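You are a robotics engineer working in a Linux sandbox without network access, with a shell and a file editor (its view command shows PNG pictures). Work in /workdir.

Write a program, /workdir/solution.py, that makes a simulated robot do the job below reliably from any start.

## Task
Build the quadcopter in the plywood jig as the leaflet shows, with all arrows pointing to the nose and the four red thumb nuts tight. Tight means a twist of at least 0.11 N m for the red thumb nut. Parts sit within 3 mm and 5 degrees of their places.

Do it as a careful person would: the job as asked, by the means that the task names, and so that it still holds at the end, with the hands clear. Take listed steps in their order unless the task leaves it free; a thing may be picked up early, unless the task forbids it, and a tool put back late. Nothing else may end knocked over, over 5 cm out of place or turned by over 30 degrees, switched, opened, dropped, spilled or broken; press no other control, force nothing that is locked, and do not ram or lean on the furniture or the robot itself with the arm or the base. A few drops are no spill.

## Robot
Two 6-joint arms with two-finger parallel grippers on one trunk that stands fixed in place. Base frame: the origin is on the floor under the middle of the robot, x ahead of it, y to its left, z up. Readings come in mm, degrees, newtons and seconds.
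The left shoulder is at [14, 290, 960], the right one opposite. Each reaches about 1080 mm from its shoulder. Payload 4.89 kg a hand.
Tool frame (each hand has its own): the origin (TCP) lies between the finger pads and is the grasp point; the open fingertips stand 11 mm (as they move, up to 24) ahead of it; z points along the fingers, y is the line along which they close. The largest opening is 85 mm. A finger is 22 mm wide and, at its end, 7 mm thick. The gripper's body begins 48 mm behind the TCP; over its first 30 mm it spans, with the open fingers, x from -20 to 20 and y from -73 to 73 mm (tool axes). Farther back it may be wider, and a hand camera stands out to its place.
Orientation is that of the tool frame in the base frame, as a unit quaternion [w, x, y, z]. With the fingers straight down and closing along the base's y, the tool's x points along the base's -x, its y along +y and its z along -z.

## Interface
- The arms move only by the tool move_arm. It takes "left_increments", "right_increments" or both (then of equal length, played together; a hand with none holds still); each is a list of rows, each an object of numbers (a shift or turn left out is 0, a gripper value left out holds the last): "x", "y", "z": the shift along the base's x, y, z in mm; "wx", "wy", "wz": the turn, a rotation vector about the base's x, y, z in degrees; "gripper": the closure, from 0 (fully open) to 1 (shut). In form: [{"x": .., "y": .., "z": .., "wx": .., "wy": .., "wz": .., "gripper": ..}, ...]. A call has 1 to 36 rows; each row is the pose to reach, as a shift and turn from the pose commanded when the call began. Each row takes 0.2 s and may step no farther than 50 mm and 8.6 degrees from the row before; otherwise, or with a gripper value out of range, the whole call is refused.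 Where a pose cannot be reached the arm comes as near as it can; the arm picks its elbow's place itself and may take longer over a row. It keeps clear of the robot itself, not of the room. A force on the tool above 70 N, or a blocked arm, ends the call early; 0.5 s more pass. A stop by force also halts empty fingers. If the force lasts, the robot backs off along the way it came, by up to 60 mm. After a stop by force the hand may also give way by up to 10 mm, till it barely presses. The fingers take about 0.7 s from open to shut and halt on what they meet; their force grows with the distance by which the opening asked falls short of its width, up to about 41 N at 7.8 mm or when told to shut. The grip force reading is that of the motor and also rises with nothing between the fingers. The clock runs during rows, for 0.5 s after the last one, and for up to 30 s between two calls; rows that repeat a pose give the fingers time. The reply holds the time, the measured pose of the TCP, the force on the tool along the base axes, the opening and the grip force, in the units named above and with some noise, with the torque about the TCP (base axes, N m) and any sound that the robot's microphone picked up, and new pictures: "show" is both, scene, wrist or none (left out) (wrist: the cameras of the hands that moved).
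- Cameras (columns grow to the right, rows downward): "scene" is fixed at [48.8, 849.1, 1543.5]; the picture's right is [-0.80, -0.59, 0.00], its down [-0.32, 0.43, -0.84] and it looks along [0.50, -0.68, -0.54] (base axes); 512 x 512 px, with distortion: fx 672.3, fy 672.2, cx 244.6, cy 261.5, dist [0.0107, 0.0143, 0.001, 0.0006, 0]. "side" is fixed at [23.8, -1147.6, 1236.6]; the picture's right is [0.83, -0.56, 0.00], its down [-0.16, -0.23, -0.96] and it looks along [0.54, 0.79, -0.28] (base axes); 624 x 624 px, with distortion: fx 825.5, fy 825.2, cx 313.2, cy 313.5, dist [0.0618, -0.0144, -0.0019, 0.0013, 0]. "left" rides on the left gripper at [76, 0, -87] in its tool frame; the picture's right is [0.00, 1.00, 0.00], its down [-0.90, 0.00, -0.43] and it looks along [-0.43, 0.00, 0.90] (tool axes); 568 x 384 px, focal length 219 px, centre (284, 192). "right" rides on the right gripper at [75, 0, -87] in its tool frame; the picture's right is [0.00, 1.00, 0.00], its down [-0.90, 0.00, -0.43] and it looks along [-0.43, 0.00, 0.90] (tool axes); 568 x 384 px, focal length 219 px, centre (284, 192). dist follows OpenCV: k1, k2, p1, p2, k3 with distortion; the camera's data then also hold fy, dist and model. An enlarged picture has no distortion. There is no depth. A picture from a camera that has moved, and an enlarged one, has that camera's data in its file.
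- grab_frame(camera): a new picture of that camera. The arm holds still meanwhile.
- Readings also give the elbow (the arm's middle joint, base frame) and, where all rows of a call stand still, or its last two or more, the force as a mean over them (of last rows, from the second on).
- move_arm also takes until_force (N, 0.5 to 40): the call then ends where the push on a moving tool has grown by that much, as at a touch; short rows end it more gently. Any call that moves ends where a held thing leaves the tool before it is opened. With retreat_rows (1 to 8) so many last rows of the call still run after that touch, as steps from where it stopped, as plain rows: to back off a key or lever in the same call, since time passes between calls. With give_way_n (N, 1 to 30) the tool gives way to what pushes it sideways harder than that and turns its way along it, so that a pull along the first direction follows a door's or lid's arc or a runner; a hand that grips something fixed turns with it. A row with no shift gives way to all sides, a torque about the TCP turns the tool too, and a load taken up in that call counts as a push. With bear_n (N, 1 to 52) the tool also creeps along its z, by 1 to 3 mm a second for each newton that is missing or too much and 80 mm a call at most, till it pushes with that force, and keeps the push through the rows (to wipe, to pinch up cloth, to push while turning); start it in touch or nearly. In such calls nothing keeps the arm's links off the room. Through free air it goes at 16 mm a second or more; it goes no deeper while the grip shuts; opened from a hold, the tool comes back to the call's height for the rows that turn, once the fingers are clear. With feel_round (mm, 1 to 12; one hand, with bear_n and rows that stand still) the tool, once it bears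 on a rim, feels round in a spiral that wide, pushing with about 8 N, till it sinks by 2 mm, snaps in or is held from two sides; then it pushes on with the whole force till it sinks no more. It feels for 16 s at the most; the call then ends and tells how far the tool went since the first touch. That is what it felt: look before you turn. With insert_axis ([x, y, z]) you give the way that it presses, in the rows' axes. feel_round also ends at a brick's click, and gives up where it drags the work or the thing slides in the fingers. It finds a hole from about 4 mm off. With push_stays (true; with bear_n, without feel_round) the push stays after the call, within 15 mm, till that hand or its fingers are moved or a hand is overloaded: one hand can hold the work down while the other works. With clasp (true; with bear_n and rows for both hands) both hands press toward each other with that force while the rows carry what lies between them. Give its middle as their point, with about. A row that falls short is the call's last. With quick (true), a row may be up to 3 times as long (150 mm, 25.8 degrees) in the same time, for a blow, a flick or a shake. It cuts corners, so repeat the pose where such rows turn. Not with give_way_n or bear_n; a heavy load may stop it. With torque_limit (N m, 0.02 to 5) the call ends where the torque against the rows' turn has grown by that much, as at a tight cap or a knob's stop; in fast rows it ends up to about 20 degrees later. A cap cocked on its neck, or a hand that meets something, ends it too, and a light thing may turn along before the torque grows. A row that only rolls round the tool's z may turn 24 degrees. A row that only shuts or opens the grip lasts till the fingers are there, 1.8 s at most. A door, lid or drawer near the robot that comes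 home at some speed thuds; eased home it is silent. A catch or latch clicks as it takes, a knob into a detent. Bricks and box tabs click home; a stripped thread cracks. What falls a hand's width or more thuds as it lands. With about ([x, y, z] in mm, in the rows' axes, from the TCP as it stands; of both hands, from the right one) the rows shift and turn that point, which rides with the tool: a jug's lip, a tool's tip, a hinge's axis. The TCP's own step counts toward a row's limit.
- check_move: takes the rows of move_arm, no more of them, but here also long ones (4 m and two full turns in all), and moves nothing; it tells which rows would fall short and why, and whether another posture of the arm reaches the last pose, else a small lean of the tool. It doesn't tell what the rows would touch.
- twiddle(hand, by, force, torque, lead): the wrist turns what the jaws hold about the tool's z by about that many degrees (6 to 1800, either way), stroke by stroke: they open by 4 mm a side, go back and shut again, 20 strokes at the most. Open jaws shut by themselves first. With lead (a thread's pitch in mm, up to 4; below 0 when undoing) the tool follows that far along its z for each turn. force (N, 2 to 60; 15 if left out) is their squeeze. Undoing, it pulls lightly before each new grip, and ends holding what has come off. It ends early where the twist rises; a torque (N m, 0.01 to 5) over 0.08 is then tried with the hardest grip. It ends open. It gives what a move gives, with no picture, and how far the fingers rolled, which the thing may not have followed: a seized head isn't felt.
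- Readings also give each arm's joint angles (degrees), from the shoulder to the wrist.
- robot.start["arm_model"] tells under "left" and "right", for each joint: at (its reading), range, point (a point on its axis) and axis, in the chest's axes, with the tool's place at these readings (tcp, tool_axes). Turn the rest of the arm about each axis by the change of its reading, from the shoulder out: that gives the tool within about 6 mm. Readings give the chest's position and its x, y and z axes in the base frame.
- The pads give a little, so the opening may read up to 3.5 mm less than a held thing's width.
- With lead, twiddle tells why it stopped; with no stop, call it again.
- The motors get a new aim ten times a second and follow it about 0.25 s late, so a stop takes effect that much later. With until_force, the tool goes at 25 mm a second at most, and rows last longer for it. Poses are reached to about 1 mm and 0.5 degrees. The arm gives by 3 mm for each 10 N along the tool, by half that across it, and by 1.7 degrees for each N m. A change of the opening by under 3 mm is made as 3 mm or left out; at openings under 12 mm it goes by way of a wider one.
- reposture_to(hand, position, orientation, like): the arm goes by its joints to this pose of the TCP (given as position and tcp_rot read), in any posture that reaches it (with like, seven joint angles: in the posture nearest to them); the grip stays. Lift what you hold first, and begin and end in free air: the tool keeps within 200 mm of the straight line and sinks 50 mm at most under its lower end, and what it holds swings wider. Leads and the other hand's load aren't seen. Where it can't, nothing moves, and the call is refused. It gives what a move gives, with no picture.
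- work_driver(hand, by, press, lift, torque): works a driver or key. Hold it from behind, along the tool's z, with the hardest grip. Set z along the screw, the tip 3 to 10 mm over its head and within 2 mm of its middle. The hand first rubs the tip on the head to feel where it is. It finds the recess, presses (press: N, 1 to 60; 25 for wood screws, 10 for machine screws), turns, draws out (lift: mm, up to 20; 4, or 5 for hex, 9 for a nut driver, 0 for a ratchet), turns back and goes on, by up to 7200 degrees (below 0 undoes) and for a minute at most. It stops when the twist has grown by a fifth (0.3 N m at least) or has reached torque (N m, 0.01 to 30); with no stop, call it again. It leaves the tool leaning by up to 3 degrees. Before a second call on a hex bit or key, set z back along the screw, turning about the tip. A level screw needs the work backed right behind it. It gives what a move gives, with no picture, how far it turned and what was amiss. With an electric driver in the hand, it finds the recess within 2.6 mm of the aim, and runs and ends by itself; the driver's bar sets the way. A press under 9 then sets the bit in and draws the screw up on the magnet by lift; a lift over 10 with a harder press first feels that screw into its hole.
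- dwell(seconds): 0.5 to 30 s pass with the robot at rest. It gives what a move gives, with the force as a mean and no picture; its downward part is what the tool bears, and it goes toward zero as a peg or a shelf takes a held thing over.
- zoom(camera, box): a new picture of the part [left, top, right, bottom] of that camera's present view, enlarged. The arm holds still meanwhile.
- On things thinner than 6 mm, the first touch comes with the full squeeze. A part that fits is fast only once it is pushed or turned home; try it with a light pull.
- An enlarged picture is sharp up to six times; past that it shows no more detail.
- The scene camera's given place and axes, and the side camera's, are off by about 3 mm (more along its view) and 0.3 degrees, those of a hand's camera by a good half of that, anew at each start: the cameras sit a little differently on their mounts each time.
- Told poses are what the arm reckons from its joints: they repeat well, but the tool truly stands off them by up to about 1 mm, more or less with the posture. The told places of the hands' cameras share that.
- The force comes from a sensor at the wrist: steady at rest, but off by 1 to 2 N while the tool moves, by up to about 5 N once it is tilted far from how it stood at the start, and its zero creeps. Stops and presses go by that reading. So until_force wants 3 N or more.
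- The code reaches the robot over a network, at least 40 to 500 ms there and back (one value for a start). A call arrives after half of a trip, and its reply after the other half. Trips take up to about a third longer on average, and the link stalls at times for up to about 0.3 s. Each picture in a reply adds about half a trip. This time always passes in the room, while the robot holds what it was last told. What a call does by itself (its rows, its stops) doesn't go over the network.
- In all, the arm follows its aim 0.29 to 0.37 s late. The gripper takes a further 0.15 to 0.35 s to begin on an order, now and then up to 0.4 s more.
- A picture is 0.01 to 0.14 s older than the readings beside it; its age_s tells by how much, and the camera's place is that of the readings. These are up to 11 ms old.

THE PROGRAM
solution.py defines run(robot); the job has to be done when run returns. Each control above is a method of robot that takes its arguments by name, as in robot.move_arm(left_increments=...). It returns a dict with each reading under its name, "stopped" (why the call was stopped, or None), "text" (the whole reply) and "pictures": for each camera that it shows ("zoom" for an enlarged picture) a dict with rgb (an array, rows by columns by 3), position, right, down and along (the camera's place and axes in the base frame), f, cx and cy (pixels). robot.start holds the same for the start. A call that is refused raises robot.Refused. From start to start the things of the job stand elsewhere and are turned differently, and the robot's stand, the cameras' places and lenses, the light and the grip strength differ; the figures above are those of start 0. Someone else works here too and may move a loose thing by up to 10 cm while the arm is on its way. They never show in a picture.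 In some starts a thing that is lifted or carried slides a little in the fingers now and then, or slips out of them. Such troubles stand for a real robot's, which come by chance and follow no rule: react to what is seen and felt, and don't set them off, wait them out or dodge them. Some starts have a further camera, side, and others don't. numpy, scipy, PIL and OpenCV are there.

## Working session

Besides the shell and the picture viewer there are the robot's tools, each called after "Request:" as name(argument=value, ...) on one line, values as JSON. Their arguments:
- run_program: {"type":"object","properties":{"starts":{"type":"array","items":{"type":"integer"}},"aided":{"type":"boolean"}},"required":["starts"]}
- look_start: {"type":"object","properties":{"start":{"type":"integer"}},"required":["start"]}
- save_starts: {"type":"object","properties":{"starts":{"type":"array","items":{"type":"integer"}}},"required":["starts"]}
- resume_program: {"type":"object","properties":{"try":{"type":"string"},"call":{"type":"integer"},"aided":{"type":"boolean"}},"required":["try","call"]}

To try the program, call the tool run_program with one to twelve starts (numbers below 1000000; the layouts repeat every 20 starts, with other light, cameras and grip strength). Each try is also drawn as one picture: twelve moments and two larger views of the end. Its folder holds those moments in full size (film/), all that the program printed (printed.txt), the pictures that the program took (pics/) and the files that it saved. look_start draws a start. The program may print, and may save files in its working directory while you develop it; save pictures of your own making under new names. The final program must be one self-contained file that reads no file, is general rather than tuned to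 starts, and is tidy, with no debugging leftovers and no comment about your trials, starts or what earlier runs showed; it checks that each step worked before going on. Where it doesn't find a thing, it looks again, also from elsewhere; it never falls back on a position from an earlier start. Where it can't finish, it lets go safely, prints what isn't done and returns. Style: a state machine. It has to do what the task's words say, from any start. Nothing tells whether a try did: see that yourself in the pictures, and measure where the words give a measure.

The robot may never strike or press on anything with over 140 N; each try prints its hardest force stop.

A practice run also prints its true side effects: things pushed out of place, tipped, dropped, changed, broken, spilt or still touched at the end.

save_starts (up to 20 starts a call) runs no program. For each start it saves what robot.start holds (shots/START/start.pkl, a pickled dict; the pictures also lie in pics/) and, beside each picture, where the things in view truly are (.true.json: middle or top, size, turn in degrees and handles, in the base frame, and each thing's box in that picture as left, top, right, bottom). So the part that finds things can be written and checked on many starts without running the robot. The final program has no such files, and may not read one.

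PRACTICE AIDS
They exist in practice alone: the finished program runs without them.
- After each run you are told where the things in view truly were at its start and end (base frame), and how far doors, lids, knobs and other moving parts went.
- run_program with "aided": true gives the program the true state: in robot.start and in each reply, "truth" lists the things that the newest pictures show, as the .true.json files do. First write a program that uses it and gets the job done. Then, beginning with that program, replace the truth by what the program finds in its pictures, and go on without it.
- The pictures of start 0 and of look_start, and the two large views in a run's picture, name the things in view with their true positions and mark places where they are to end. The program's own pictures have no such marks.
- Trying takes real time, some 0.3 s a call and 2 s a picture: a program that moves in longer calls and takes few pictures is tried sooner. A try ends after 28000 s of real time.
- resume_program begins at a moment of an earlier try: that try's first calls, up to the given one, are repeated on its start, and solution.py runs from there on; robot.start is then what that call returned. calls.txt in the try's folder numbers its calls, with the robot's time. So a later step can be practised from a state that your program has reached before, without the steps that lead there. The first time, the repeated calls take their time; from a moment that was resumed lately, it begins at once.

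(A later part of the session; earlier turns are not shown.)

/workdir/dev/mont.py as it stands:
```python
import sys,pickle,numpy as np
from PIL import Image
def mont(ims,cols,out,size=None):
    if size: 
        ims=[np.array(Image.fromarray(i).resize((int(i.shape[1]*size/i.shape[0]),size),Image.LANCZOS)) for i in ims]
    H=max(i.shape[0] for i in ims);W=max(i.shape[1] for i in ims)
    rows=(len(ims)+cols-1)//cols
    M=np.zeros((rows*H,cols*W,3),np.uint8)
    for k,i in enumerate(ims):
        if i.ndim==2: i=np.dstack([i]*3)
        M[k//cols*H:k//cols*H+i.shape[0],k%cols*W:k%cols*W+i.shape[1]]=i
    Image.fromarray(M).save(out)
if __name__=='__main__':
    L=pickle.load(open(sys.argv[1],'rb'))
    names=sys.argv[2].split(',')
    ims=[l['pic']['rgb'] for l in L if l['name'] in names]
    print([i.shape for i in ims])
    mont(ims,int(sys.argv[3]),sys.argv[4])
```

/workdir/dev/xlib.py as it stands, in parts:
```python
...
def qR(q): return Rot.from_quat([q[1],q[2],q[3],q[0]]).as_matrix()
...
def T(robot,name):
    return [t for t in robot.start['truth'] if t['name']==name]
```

Request:
run_program(starts=[1], aided=true)

```text
start 1: the program ran to its end; ended at 170 s after 90 calls; force stops 0; side effects: none; picture: runs/006_start1/film.png
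truly, at the start (base frame, mm): stud plate middle [854.0, -52.0, 777.0], turned 162.0 degrees; orange motor arm middle [652.0, 361.0, 767.0], turned -99.0 degrees; orange motor arm middle [792.0, 370.0, 771.0], turned -91.0 degrees; blue motor arm middle [743.0, 380.0, 771.0], turned -92.0 degrees; blue motor arm middle [873.0, 374.0, 771.0], turned -95.0 degrees; battery deck middle [863.0, -203.0, 756.0], turned -90.0 degrees; speed controller middle [691.0, -54.0, 745.0], turned -123.0 degrees; flight controller middle [726.0, -138.0, 745.0], turned -90.0 degrees; camera pod middle [617.0, -165.0, 752.0], turned -90.0 degrees; video transmitter middle [829.0, -290.0, 756.0], turned -97.0 degrees; frame spacer middle [616.0, 211.0, 755.0], turned -14.0 degrees; frame spacer middle [614.0, 103.0, 755.0], turned 128.0 degrees; frame spacer middle [725.0, -263.0, 755.0], turned -166.0 degrees; frame spacer middle [644.0, 67.0, 755.0], turned 115.0 degrees; red thumb nut middle [605.0, -16.0, 746.0], turned -101.0 degrees; red thumb nut middle [606.0, -117.0, 746.0], turned -172.0 degrees
truly, at the end (base frame, mm): stud plate middle [854.0, -52.0, 777.0], turned 162.0 degrees; orange motor arm middle [652.0, 361.0, 767.0], turned -99.0 degrees; orange motor arm middle [792.0, 370.0, 771.0], turned -91.0 degrees; blue motor arm middle [743.0, 380.0, 771.0], turned -92.0 degrees; blue motor arm middle [873.0, 374.0, 771.0], turned -95.0 degrees; battery deck middle [863.0, -203.0, 756.0], turned -90.0 degrees; speed controller middle [691.0, -54.0, 745.0], turned -123.0 degrees; flight controller middle [726.0, -138.0, 745.0], turned -90.0 degrees; camera pod middle [617.0, -165.0, 752.0], turned -90.0 degrees; video transmitter middle [829.0, -290.0, 756.0],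 turned -97.0 degrees; frame spacer middle [616.0, 211.0, 755.0], turned -14.0 degrees; frame spacer middle [614.0, 103.0, 755.0], turned 128.0 degrees; frame spacer middle [725.0, -263.0, 755.0], turned -166.0 degrees; frame spacer middle [644.0, 67.0, 755.0], turned 115.0 degrees; red thumb nut middle [605.0, -16.0, 746.0], turned -101.0 degrees; red thumb nut middle [606.0, -117.0, 746.0], turned -172.0 degrees
ine, as far along as the tool got
touch 0.8 16.7 [720.1, 200.4, 776.1] [0.4, 0.0, 0.9] stopped in row 16 (left hand): the force on the tool changed by as much as was asked; the commanded pose now lies on the row's line, as far along as the tool got 116.9
    [720.1, 200.4, 776.1] [0.2, 0.1, 0.8]
!! left [720, 200, 755] [ 0.  -0.4 19. ] stopped in row 19 (left hand): the force on the tool changed by as much as was asked; the commanded pose now lies on the row's line, as far along as the tool got
touch 0.5 42.8 [720.0, 199.6, 774.0] [-0.3, 0.0, 1.2] stopped in row 19 (left hand): the force on the tool changed by as much as was asked; the commanded pose now lies on the row's line, as far along as the tool got 125.4
    [720.0, 199.6, 774.0] [-0.2, 0.2, 1.2]
!! left [720, 200, 755] [ 0.1  0.1 15.1] stopped in row 23 (left hand): the force on the tool changed by as much as was asked; the commanded pose now lies on the row's line, as far along as the tool got
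touch 0.25 64.1 [720.1, 200.1, 770.1] [-0.3, 0.5, 0.9] stopped in row 23 (left hand): the force on the tool changed by as much as was asked; the commanded pose now lies on the row's line, as far along as the tool got 134.7
    [720.2, 200.1, 770.1] [-0.1, 0.4, 0.6]
!! left [720, 200, 755] [0.2 0.6 8.1] stopped in row 30 (left hand): the force on the tool changed by as much as was asked; the commanded pose now lies on the row's line, as far along as the tool got
touch 0.0 85.1 [720.2, 200.6, 763.1] [0.0, 0.3, 1.6] stopped in row 30 (left hand): the force on the tool changed by as much as was asked; the commanded pose now lies on the row's line, as far along as the tool got 145.4
    [720.2, 200.6, 763.2] [0.0, 0.6, 1.2]
t: 146.9
left_position: [720.2, 200.6, 763.2]
left_tcp_rot: [0.001, 0.708, -0.706, -0.002]
left_force: [0.0, 0.6, 1.2]
left_mean force: [-0.01, 0.2, 1.37]
left_ft_torque: [-0.07, -0.04, 0.02]
left_width: 85.1
left_finger_force: 0.6
left_joint angles: [7.3, 43.5, 0.0, 88.6, 132.0, 90.1, 97.6]
left_elbow: [349.0, 376.0, 1268.0]
right_position: [449.7, -499.8, 1050.0]
right_tcp_rot: [0.001, 0.0, 1.0, 0.0]
right_force: [0.5, 0.7, 0.0]
right_mean force: [0.6, 0.7, 0.21]
right_ft_torque: [-0.11, 0.06, 0.0]
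right_width: 85.1
right_finger_force: 0.1
right_joint angles: [-31.2, -15.0, 0.0, 116.5, 101.6, 90.0, -31.2]
right_elbow: [-29.9, -356.9, 1371.0]
chest position: [0.2, -0.1, 960.0]
chest axes: [[1.0, 0.0, 0.0], [0.0, 1.0, 0.0], [0.0, 0.0, 1.0]]
!! right [620, -200, 1000] [-35.9 -62.9  10.4] None
```

```bash
cd /workdir; head -14 runs/006_start1/printed.txt | cut -c1-200; python3 dev/mont.py runs/006_start1/log.pkl jigtile,cradle 3 v/a.png >/dev/null; python3 dev/mont.py runs/006_start1/log.pkl finger,gripper 3 v/b.png >/dev/null
```

```text
!! left [835, 130, 930] [-10.    0.3   7.4] None
0 85.1 0.0
0.15 72.4 0.0
0.3 59.2 0.1
0.45 47.2 0.1
0.6 34.4 0.1
0.75 21.2 0.0
0.9 8.5 0.0
1.0 0.0 20.5
!! left [720, 200, 755] [ 0.5 -0.1 21. ] stopped in row 18 (left hand): the force on the tool changed by as much as was asked; the commanded pose now lies on the row's line, as far along as the tool g
touch 1.0 0.0 [720.5, 199.9, 776.0] [-0.3, -0.2, 0.6] stopped in row 18 (left hand): the force on the tool changed by as much as was asked; the commanded pose now lies on the row's line, as far along 
    [720.5, 200.0, 776.0] [-0.1, 0.1, 0.0]
!! left [720, 200, 755] [ 0.1  0.4 21.1] stopped in row 16 (left hand): the force on the tool changed by as much as was asked; the commanded pose now lies on the row's line, as far along as the tool g
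touch 0.8 16.7 [720.1, 200.4, 776.1] [0.4, 0.0, 0.9] stopped in row 16 (left hand): the force on the tool changed by as much as was asked; the commanded pose now lies on the row's line, as far along a
```

View /workdir/v/a.png

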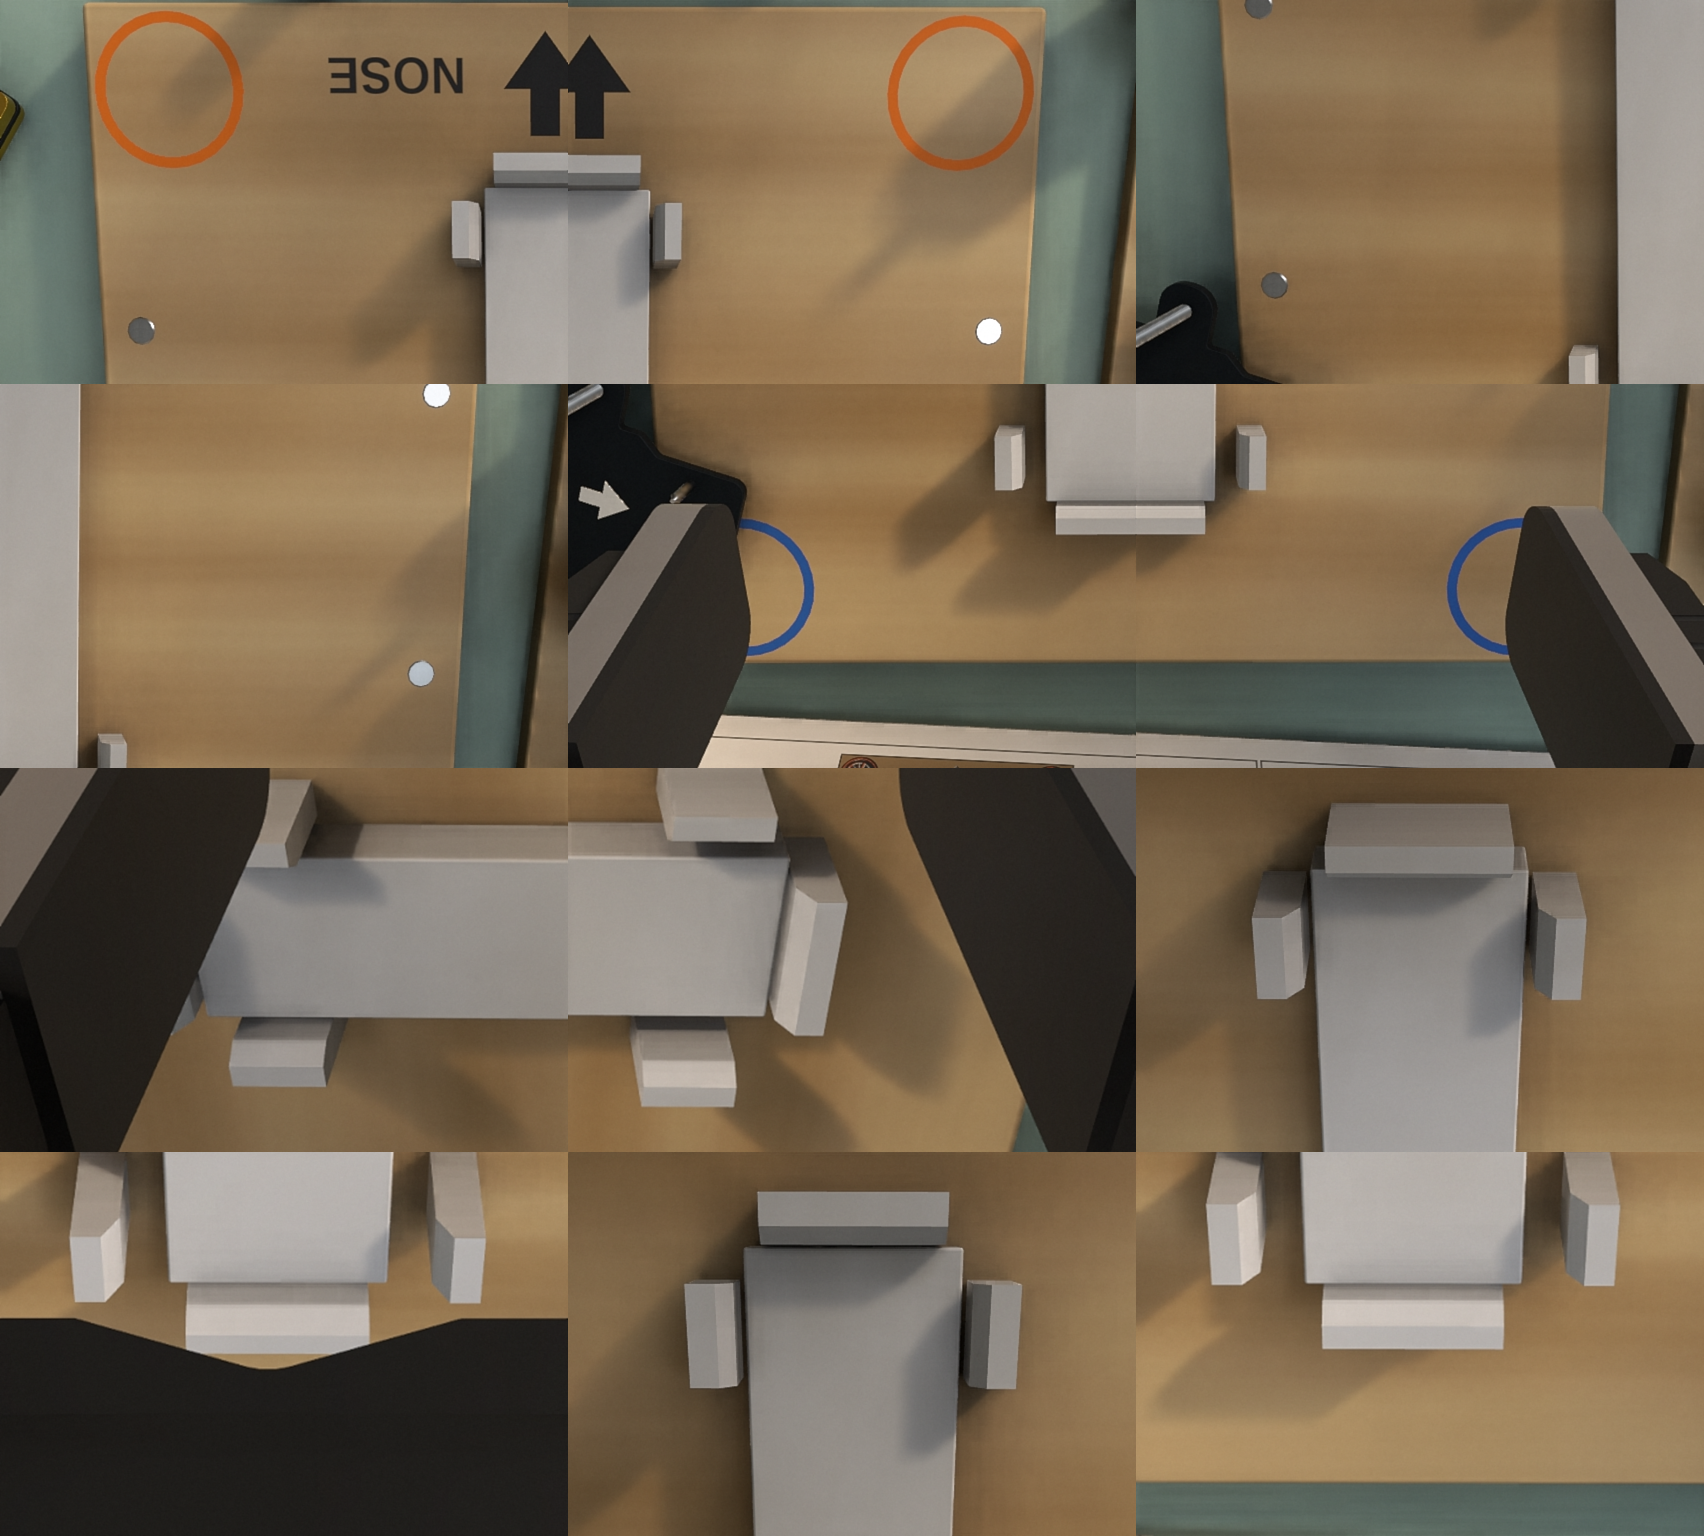

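View /workdir/v/b.png

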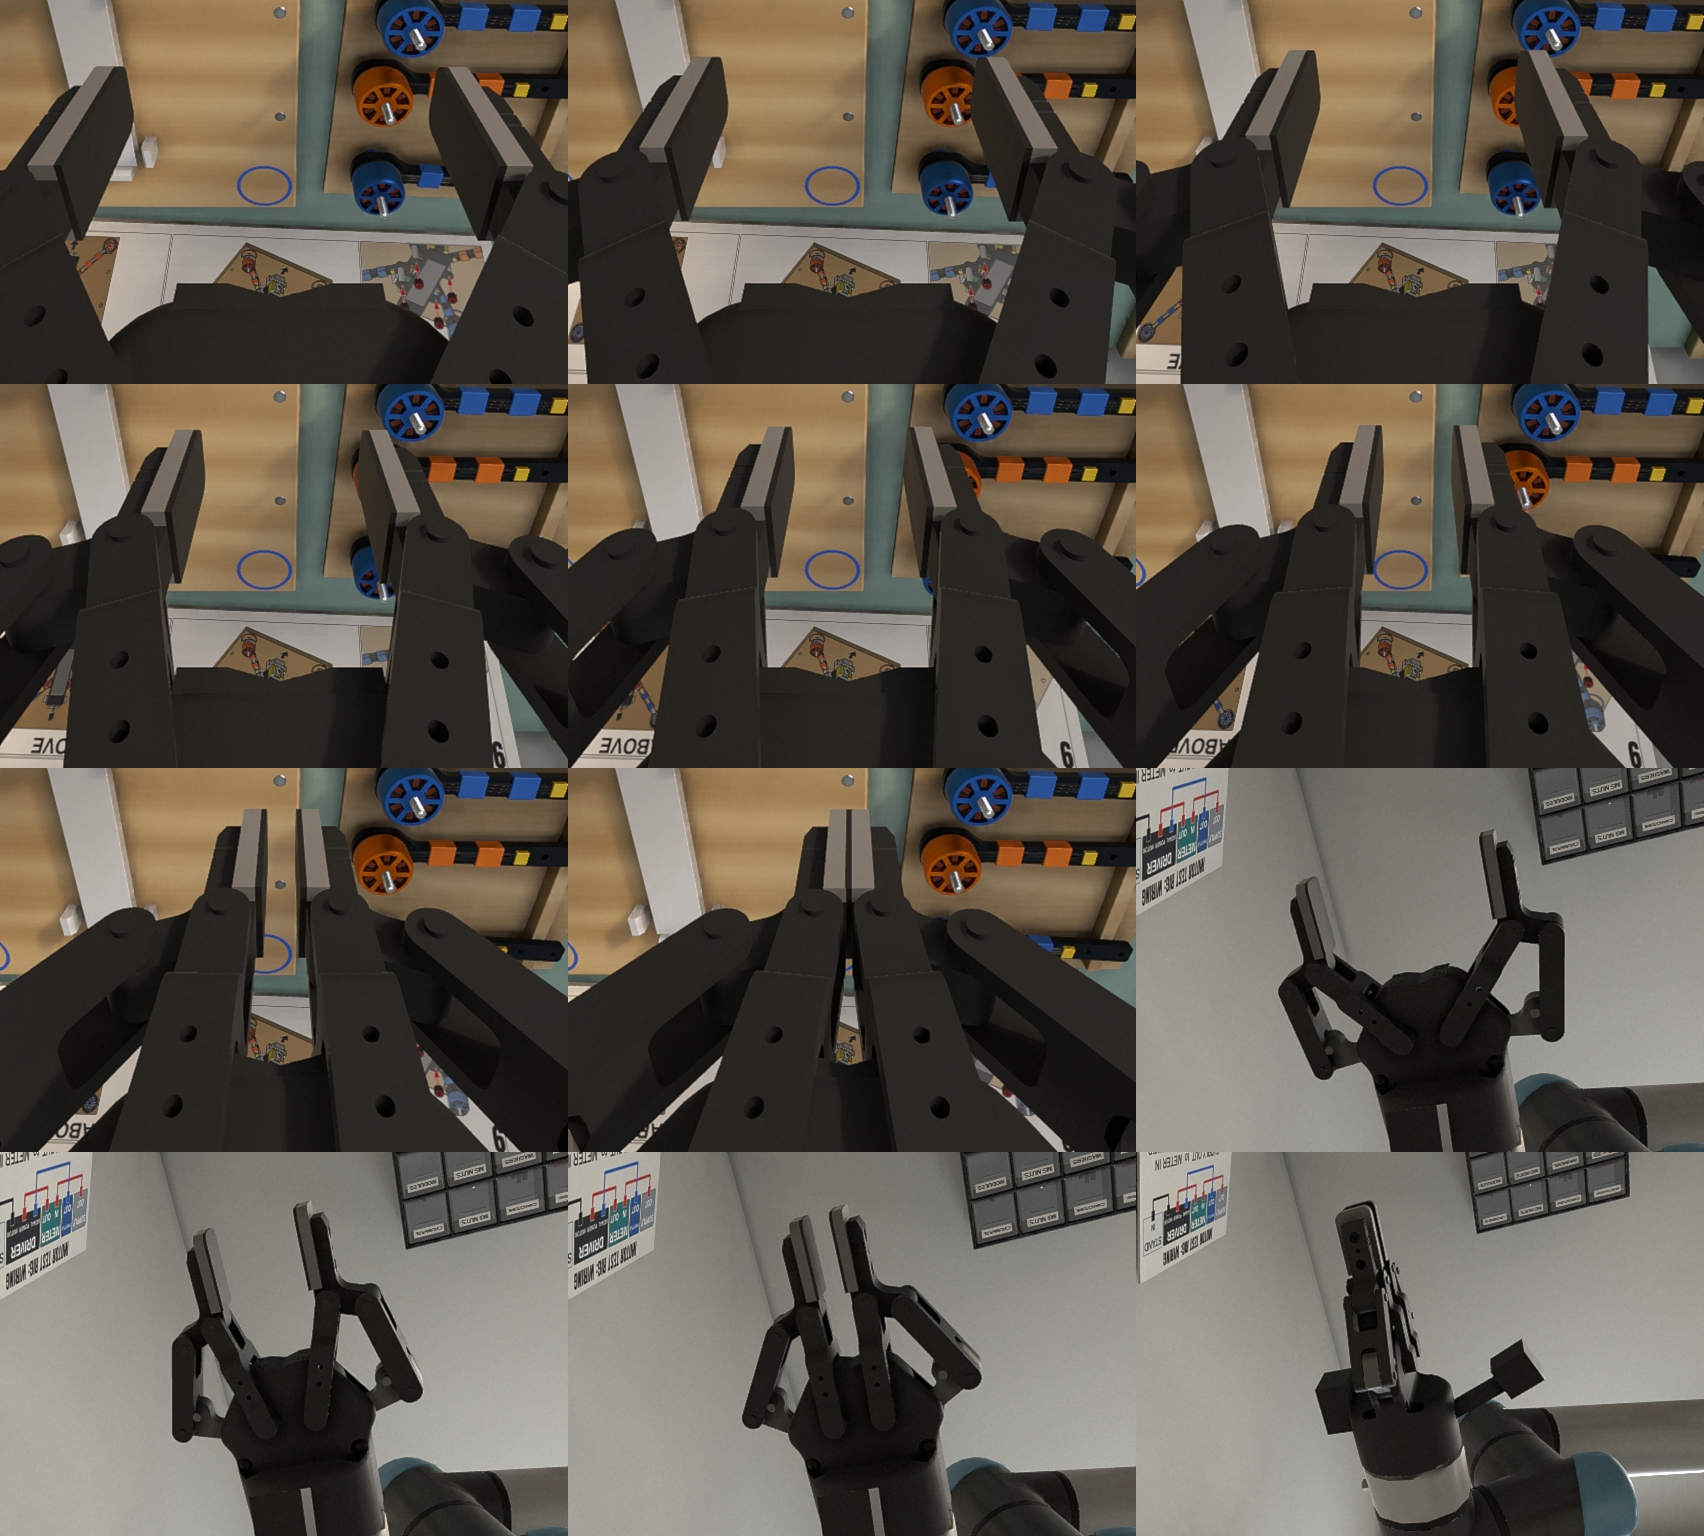

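```bash
cd /workdir; cat > dev/t1.py <<'E'
import pickle,numpy as np,sys
sys.path.insert(0,'dev')
from xlib import *
from mont import mont
ims=[]
for s in range(20):
    st=pickle.load(open(f'shots/{s}/start.pkl','rb'))
    for h in ('left','right'):
        p=st['pictures'][h]; m=st['arm_model'][h]
        R=np.array(m['tool_axes']).T; t=np.array(st[h+'_position'])
        M=np.array([p['right'],p['down'],p['along']])
        print(s,h,R.T@(p['position']-t), np.round((M@R).ravel(),4).tolist(), p['f'],p['cx'],p['cy'],np.array(m['tcp'])+st['chest position']-t)
        if s<6: ims.append(p['rgb'][200:,100:468])
mont(ims,4,'v/a.png')
E
python3 dev/t1.py
```

```text
0 left [ 75.3   -0.28 -87.2 ] [-0.0008, 1.0, -0.0004, -0.903, -0.001, -0.4297, -0.4297, -0.0, 0.903] 219.4 284.0 192.0 [-0.1  0.   0. ]
0 right [ 75.88  -0.84 -86.92] [-0.0008, 1.0, -0.0006, -0.903, -0.0009, -0.4297, -0.4297, 0.0002, 0.903] 219.4 284.0 192.0 [-0.1  0.   0. ]
1 left [ 75.02  -0.38 -87.59] [0.0, 1.0, 0.0001, -0.9026, 0.0001, -0.4304, -0.4304, -0.0001, 0.9026] 219.4 284.0 192.0 [ 0.  -0.1  0. ]
1 right [ 75.91  -0.44 -87.08] [0.0, 1.0, 0.0001, -0.9028, 0.0001, -0.4301, -0.4301, -0.0, 0.9028] 219.4 284.0 192.0 [0.1 0.  0.1]
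2 left [ 75.34  -0.51 -87.67] [0.0, 1.0, -0.0012, -0.9031, -0.0006, -0.4294, -0.4294, 0.0011, 0.9031] 219.4 284.0 192.0 [-0.1  0.  -0.3]
2 right [ 76.22   0.52 -86.88] [-0.0002, 1.0, -0.001, -0.9032, -0.0005, -0.4292, -0.4292, 0.0008, 0.9032] 219.4 284.0 192.0 [-0.2  0.1 -0.2]
3 left [ 75.3   -0.27 -87.6 ] [0.0, 1.0, 0.0005, -0.9031, 0.0002, -0.4294, -0.4294, -0.0004, 0.9031] 219.4 284.0 192.0 [ 0.2  0.3 -0.1]
3 right [ 75.56   0.41 -86.74] [0.0003, 1.0, 0.0003, -0.903, 0.0003, -0.4297, -0.4297, -0.0001, 0.903] 219.4 284.0 192.0 [ 0.   0.1 -0.3]
4 left [ 74.18   0.02 -87.91] [-0.0003, 1.0, 0.0007, -0.9028, -0.0, -0.4299, -0.4299, -0.0008, 0.9028] 219.4 284.0 192.0 [0.  0.2 0.2]
4 right [ 75.54  -1.48 -86.84] [-0.0002, 1.0, 0.0008, -0.9028, 0.0002, -0.4301, -0.4301, -0.0008, 0.9028] 219.4 284.0 192.0 [-0.1  0.   0.1]
5 left [ 74.96  -0.51 -87.34] [0.0011, 1.0, -0.0009, -0.9029, 0.0005, -0.4298, -0.4298, 0.0012, 0.9029] 219.4 284.0 192.0 [ 0.   0.1 -0.2]
5 right [ 75.92  -0.57 -87.31] [0.001, 1.0, -0.001, -0.9028, 0.0005, -0.4302, -0.4302, 0.0014, 0.9028] 219.4 284.0 192.0 [-0.1  0.2  0.2]
6 left [ 75.47   0.41 -87.82] [-0.0003, 1.0, 0.0015, -0.9016, 0.0004, -0.4324, -0.4324, -0.0015, 0.9016] 219.4 284.0 192.0 [0.4 0.  0.1]
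6 right [ 74.36   0.83 -86.84] [-0.0007, 1.0, 0.0014, -0.9018, -0.0001, -0.4323, -0.4323, -0.0015, 0.9018] 219.4 284.0 192.0 [0.2 0.1 0. ]
7 left [ 76.     0.25 -87.4 ] [0.0003, 1.0, 0.0009, -0.9031, 0.0007, -0.4296, -0.4296, -0.0007, 0.9031] 219.4 284.0 192.0 [ 0.1  0.1 -0.3]
7 right [ 74.53   1.11 -86.48] [0.0004, 1.0, 0.001, -0.903, 0.0008, -0.4296, -0.4296, -0.0006, 0.903] 219.4 284.0 192.0 [ 0.1  0.  -0.2]
8 left [ 74.34  -0.18 -87.36] [0.0012, 1.0, 0.0, -0.903, 0.0012, -0.4298, -0.4298, 0.0005, 0.903] 219.4 284.0 192.0 [0.2 0.3 0. ]
8 right [ 75.28  -0.88 -86.92] [0.0007, 1.0, -0.0001, -0.9029, 0.0006, -0.4299, -0.4299, 0.0004, 0.9029] 219.4 284.0 192.0 [0.3 0.2 0.1]
9 left [ 74.6   -0.39 -87.39] [-0.0013, 1.0, -0.0007, -0.9024, -0.0015, -0.4307, -0.4307, 0.0001, 0.9024] 219.4 284.0 192.0 [-0.1  0.2 -0.2]
9 right [ 75.9   -0.28 -86.79] [-0.0012, 1.0, -0.0005, -0.9023, -0.0013, -0.4312, -0.4312, -0.0001, 0.9023] 219.4 284.0 192.0 [-0.2  0.3 -0.1]
10 left [ 75.83  -0.18 -87.48] [-0.0017, 1.0, -0.0001, -0.902, -0.0016, -0.4317, -0.4317, -0.0007, 0.902] 219.4 284.0 192.0 [-0.3  0.1 -0.1]
10 right [ 75.9    1.13 -86.62] [-0.0013, 1.0, -0.0, -0.9021, -0.0012, -0.4315, -0.4315, -0.0007, 0.9021] 219.4 284.0 192.0 [-0.2  0.1  0.2]
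11 left [ 74.99   0.85 -87.41] [-0.0007, 1.0, -0.0012, -0.9025, -0.0012, -0.4306, -0.4306, 0.0009, 0.9025] 219.4 284.0 192.0 [-0.1  0.5 -0.1]
11 right [ 74.11  -0.2  -86.79] [-0.0009, 1.0, -0.0014, -0.9028, -0.0014, -0.4302, -0.4302, 0.001, 0.9028] 219.4 284.0 192.0 [ 0.1  0.2 -0.1]
12 left [ 75.32   0.8  -87.46] [0.0002, 1.0, -0.0004, -0.903, -0.0, -0.4296, -0.4296, 0.0004, 0.903] 219.4 284.0 192.0 [-0.1  0.2  0. ]
12 right [ 74.09  -0.02 -87.03] [-0.0002, 1.0, -0.0006, -0.9029, -0.0005, -0.4298, -0.4298, 0.0005, 0.9029] 219.4 284.0 192.0 [ 0.1  0.2 -0.1]
13 left [ 74.32  -0.12 -87.6 ] [0.0005, 1.0, -0.0004, -0.9023, 0.0003, -0.4311, -0.4311, 0.0005, 0.9023] 219.4 284.0 192.0 [ 0.  -0.1  0.2]
13 right [ 75.47  -0.71 -86.83] [0.0007, 1.0, -0.0003, -0.9022, 0.0005, -0.4312, -0.4312, 0.0006, 0.9022] 219.4 284.0 192.0 [0.  0.  0.2]
14 left [ 74.51   0.19 -87.49] [0.0, 1.0, -0.0, -0.903, -0.0001, -0.4298, -0.4298, -0.0, 0.903] 219.4 284.0 192.0 [0.  0.2 0. ]
14 right [ 74.74  -0.85 -86.85] [0.0002, 1.0, 0.0, -0.9029, 0.0001, -0.4299, -0.4299, 0.0002, 0.9029] 219.4 284.0 192.0 [0.1 0.1 0. ]
15 left [ 74.53   0.64 -87.57] [-0.0005, 1.0, 0.0007, -0.9031, -0.0002, -0.4295, -0.4295, -0.0008, 0.9031] 219.4 284.0 192.0 [ 0.2 -0.1  0. ]
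15 right [ 74.05  -0.47 -86.94] [-0.0007, 1.0, 0.0007, -0.9032, -0.0004, -0.4292, -0.4292, -0.0009, 0.9032] 219.4 284.0 192.0 [ 0.  0. -0.]
16 left [ 75.17   0.88 -87.63] [0.0, 1.0, 0.0, -0.9027, -0.0001, -0.4304, -0.4304, -0.0001, 0.9027] 219.4 284.0 192.0 [-0.1  0.  -0.1]
16 right [ 73.85  -0.39 -86.36] [0.0001, 1.0, 0.0002, -0.9026, 0.0001, -0.4304, -0.4304, -0.0002, 0.9026] 219.4 284.0 192.0 [-0.1 -0.1 -0.2]
17 left [ 75.37   0.58 -87.42] [-0.0007, 1.0, -0.0005, -0.9027, -0.0008, -0.4303, -0.4303, 0.0002, 0.9027] 219.4 284.0 192.0 [-0.1  0.1 -0.2]
17 right [ 74.27   0.24 -86.93] [-0.0011, 1.0, -0.0006, -0.9027, -0.0012, -0.4302, -0.4302, -0.0, 0.9027] 219.4 284.0 192.0 [-0.2  0.3 -0.1]
18 left [ 75.67   0.12 -87.62] [0.0004, 1.0, 0.0008, -0.9027, 0.0007, -0.4303, -0.4303, -0.0006, 0.9027] 219.4 284.0 192.0 [-0.1 -0.2 -0.2]
18 right [ 74.34   0.49 -86.95] [0.0002, 1.0, 0.0006, -0.9028, 0.0004, -0.4302, -0.4302, -0.0004, 0.9028] 219.4 284.0 192.0 [ 0.  -0.1 -0.1]
19 left [ 75.11   0.6  -87.49] [0.0003, 1.0, -0.0005, -0.9026, 0.0, -0.4306, -0.4306, 0.0006, 0.9026] 219.4 284.0 192.0 [ 0.1 -0.2  0. ]
19 right [ 74.38  -0.09 -87.01] [0.0005, 1.0, -0.0004, -0.9025, 0.0003, -0.4308, -0.4308, 0.0007, 0.9025] 219.4 284.0 192.0 [-0.1  0.   0.1]
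```

View /workdir/v/a.png

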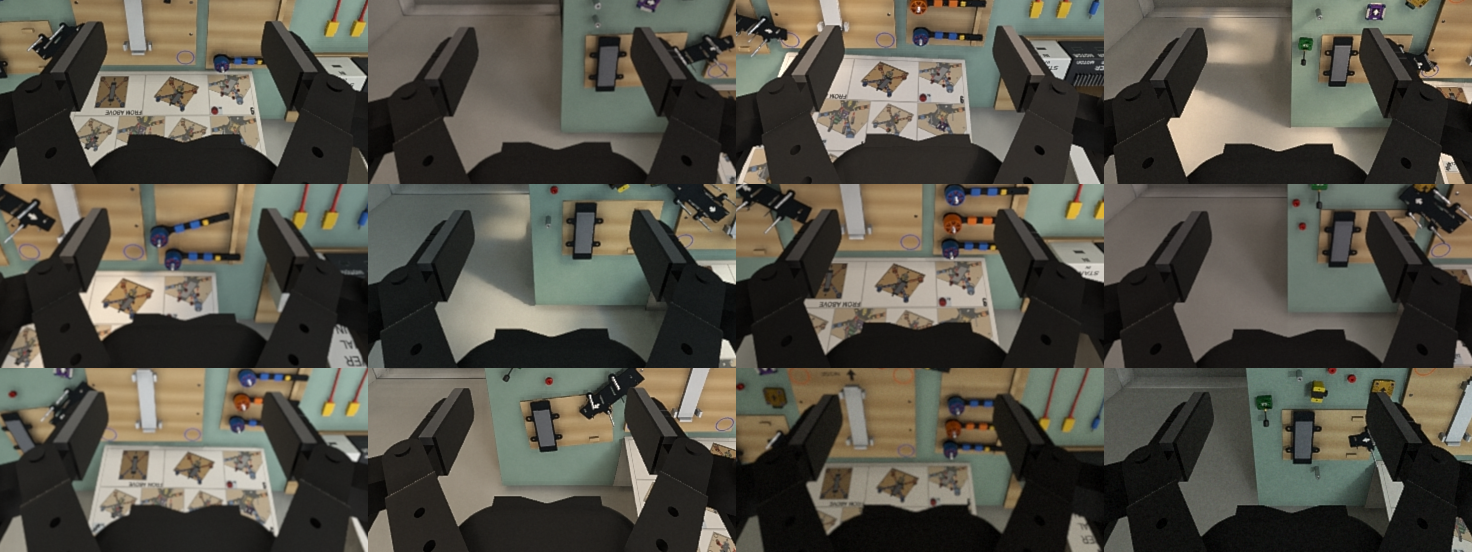

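```bash
cd /workdir; cat > dev/t2.py <<'E'
import pickle,numpy as np,sys
sys.path.insert(0,'dev')
from xlib import *
from mont import mont
L=pickle.load(open('runs/006_start1/log.pkl','rb'))
for l in L:
    p=l['pic'];M=np.array([p['right'],p['down'],p['along']]); R=qR(l['rot'])
    print(l['name'],l['hand'],l['pos'],R.T@(p['position']-l['pos']),p['position']-l['pos']-R@[75,0,-87.2],np.round((M@R)[2],4),p['f'],p['cx'],p['cy'],p['age_s'])
mont([l['pic']['rgb'] for l in L if l['name']=='he'],4,'v/a.png',size=280)
E
python3 dev/t2.py
```

```text
he left [769.5, 129.9, 900.0] [ 74.6  -0.4 -88. ] [ 0.4 -0.4  0.8] [-0.43 -0.    0.9 ] 219.4 284.0 192.0 0.052
he left [769.5, 130.0, 900.4] [ 74.96  -0.52 -87.66] [ 0.4  -0.34  0.46] [-0.43 -0.    0.9 ] 219.4 284.0 192.0 0.029
he left [769.6, 130.0, 899.8] [ 75.6   -0.25 -87.5 ] [ 0.25 -0.6   0.3 ] [-0.43 -0.    0.9 ] 219.4 284.0 192.0 0.032
he left [769.7, 130.1, 900.0] [ 75.57   0.14 -87.58] [ 0.3  -0.5   0.38] [-0.43  0.    0.9 ] 219.4 284.0 192.0 0.029
he left [769.7, 130.0, 900.1] [ 75.5   -0.25 -87.4 ] [ 0.25 -0.5   0.2 ] [-0.43 -0.    0.9 ] 219.4 284.0 192.0 0.022
he left [769.6, 130.1, 900.2] [ 74.53  -0.13 -87.66] [ 0.24 -0.42  0.46] [-0.43  0.    0.9 ] 219.4 284.0 192.0 0.032
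he left [769.8, 130.1, 900.5] [ 74.48   0.05 -87.61] [ 0.05 -0.52  0.41] [-0.43  0.    0.9 ] 219.4 284.0 192.0 0.031
he left [770.0, 130.1, 900.1] [ 75.03   0.57 -87.61] [ 0.31 -0.48  0.41] [-0.43 -0.    0.9 ] 219.4 284.0 192.0 0.04
he left [769.9, 130.2, 900.2] [ 74.78   0.58 -87.41] [ 0.58 -0.22  0.21] [-0.43 -0.    0.9 ] 219.4 284.0 192.0 0.029
he left [769.7, 130.4, 900.0] [ 74.62  -0.45 -87.65] [ 0.37 -0.45  0.45] [-0.43 -0.    0.9 ] 219.4 284.0 192.0 0.028
he left [700.3, 129.9, 900.0] [ 74.54  -0.51 -87.75] [ 0.25 -0.51  0.67] [-0.43  0.    0.9 ] 219.4 284.0 192.0 0.047
he left [799.7, 130.1, 920.2] [ 74.78  -0.7  -87.77] [ 0.4  -0.7   0.46] [-0.43 -0.    0.9 ] 219.4 284.0 192.0 0.031
he left [759.7, 230.5, 930.0] [ 74.57  -1.05 -87.55] [ 0.43 -1.05  0.35] [-0.43 -0.    0.9 ] 219.4 284.0 192.0 0.049
he left [759.7, 29.9, 929.9] [ 74.77  -0.52 -87.55] [ 0.23 -0.53  0.35] [-0.43 -0.    0.9 ] 219.4 284.0 192.0 0.026
he left [759.4, 130.0, 999.7] [ 74.78  -0.15 -87.75] [ 0.23 -0.15  0.55] [-0.43  0.    0.9 ] 219.4 284.0 192.0 0.042
jigtile left [825.0, 130.3, 937.4] [ 74.87  -0.34 -87.54] [ 0.22 -0.34  0.29] [-0.43  0.    0.9 ] 979.5 549.7 584.9 0.04
jigtile left [825.0, 130.3, 937.4] [ 74.9   -0.34 -87.64] [ 0.22 -0.34  0.39] [-0.43  0.    0.9 ] 968.2 25.8 582.6 0.051
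jigtile left [825.0, 130.3, 937.4] [ 74.9   -0.34 -87.64] [ 0.22 -0.34  0.39] [-0.43  0.    0.9 ] 1014.9 545.4 268.3 0.029
jigtile left [825.0, 130.3, 937.4] [ 74.9   -0.44 -87.64] [ 0.22 -0.44  0.39] [-0.43  0.    0.9 ] 1014.9 22.6 273.0 0.05
jigtile left [825.0, 130.3, 937.4] [ 74.9   -0.34 -87.64] [ 0.22 -0.34  0.39] [-0.43  0.    0.9 ] 1052.9 543.2 -38.4 0.034
jigtile left [825.0, 130.3, 937.4] [ 74.9   -0.34 -87.64] [ 0.22 -0.34  0.39] [-0.43  0.    0.9 ] 1052.9 22.4 -38.4 0.022
cradle left [800.5, 240.2, 850.0] [ 74.28   0.   -87.7 ] [ 0.01 -0.72  0.51] [-0.43  0.    0.9 ] 1531.5 793.7 -398.0 0.028
cradle left [800.5, 240.2, 850.0] [ 74.28   0.1  -87.6 ] [ 0.11 -0.72  0.41] [-0.43  0.    0.9 ] 1531.5 -173.3 -404.9 0.029
cradle left [690.2, 130.3, 830.2] [ 74.5   -0.37 -87.3 ] [ 0.5  -0.37  0.1 ] [-0.43 -0.    0.9 ] 1186.4 286.7 0.0 0.022
cradle left [690.2, 130.3, 830.2] [ 74.6   -0.37 -87.2 ] [ 0.4  -0.37  0.  ] [-0.43 -0.    0.9 ] 1619.9 284.0 -878.8 0.023
cradle left [780.3, 130.3, 860.4] [ 74.87  -0.52 -87.25] [ 0.13 -0.52  0.05] [-0.43 -0.    0.9 ] 1123.1 286.6 604.2 0.035
cradle left [780.3, 130.3, 860.4] [ 74.97  -0.52 -87.25] [ 0.03 -0.52  0.05] [-0.43 -0.    0.9 ] 1531.5 280.5 -265.3 0.05
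finger left [700.2, 250.2, 899.7] [ 74.5   -0.28 -87.6 ] [ 0.5  -0.27  0.4 ] [-0.43 -0.    0.9 ] 438.7 284.0 0.0 0.027
finger left [700.2, 250.2, 899.7] [ 74.68  -0.35 -87.45] [ 0.33 -0.35  0.25] [-0.43  0.    0.9 ] 438.7 284.0 0.0 0.021
finger left [700.2, 250.2, 899.7] [ 74.68  -0.35 -87.45] [ 0.33 -0.35  0.25] [-0.43  0.    0.9 ] 438.7 284.0 0.0 0.047
finger left [700.2, 250.2, 899.7] [ 74.68  -0.35 -87.45] [ 0.33 -0.35  0.25] [-0.43  0.    0.9 ] 438.7 284.0 0.0 0.047
finger left [700.2, 250.2, 899.7] [ 74.68  -0.35 -87.45] [ 0.33 -0.35  0.25] [-0.43  0.    0.9 ] 438.7 284.0 0.0 0.054
finger left [700.2, 250.2, 899.7] [ 74.68  -0.35 -87.45] [ 0.33 -0.35  0.25] [-0.43  0.    0.9 ] 438.7 284.0 0.0 0.05
finger left [700.2, 250.2, 899.7] [ 74.68  -0.35 -87.45] [ 0.33 -0.35  0.25] [-0.43  0.    0.9 ] 438.7 284.0 0.0 0.032
finger left [700.2, 250.2, 899.7] [ 74.68  -0.35 -87.45] [ 0.33 -0.35  0.25] [-0.43  0.    0.9 ] 438.7 284.0 0.0 0.032
gripper right [584.1, -262.9, 1010.3] [ 75.96   0.79 -88.1 ] [-1.22 -0.56 -0.73] [-0.43 -0.    0.9 ] 772.8 180.1 394.6 0.046
gripper right [584.2, -262.9, 1010.3] [ 75.97   0.82 -88.  ] [-1.22 -0.46 -0.73] [-0.43  0.    0.9 ] 772.8 180.1 394.6 0.044
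gripper right [584.2, -262.9, 1010.3] [ 75.97   0.82 -88.  ] [-1.22 -0.46 -0.73] [-0.43  0.    0.9 ] 772.8 180.1 394.6 0.027
gripper right [584.2, -262.9, 1010.3] [ 75.97   0.82 -88.  ] [-1.22 -0.46 -0.73] [-0.43  0.    0.9 ] 606.0 163.8 314.9 0.043
```

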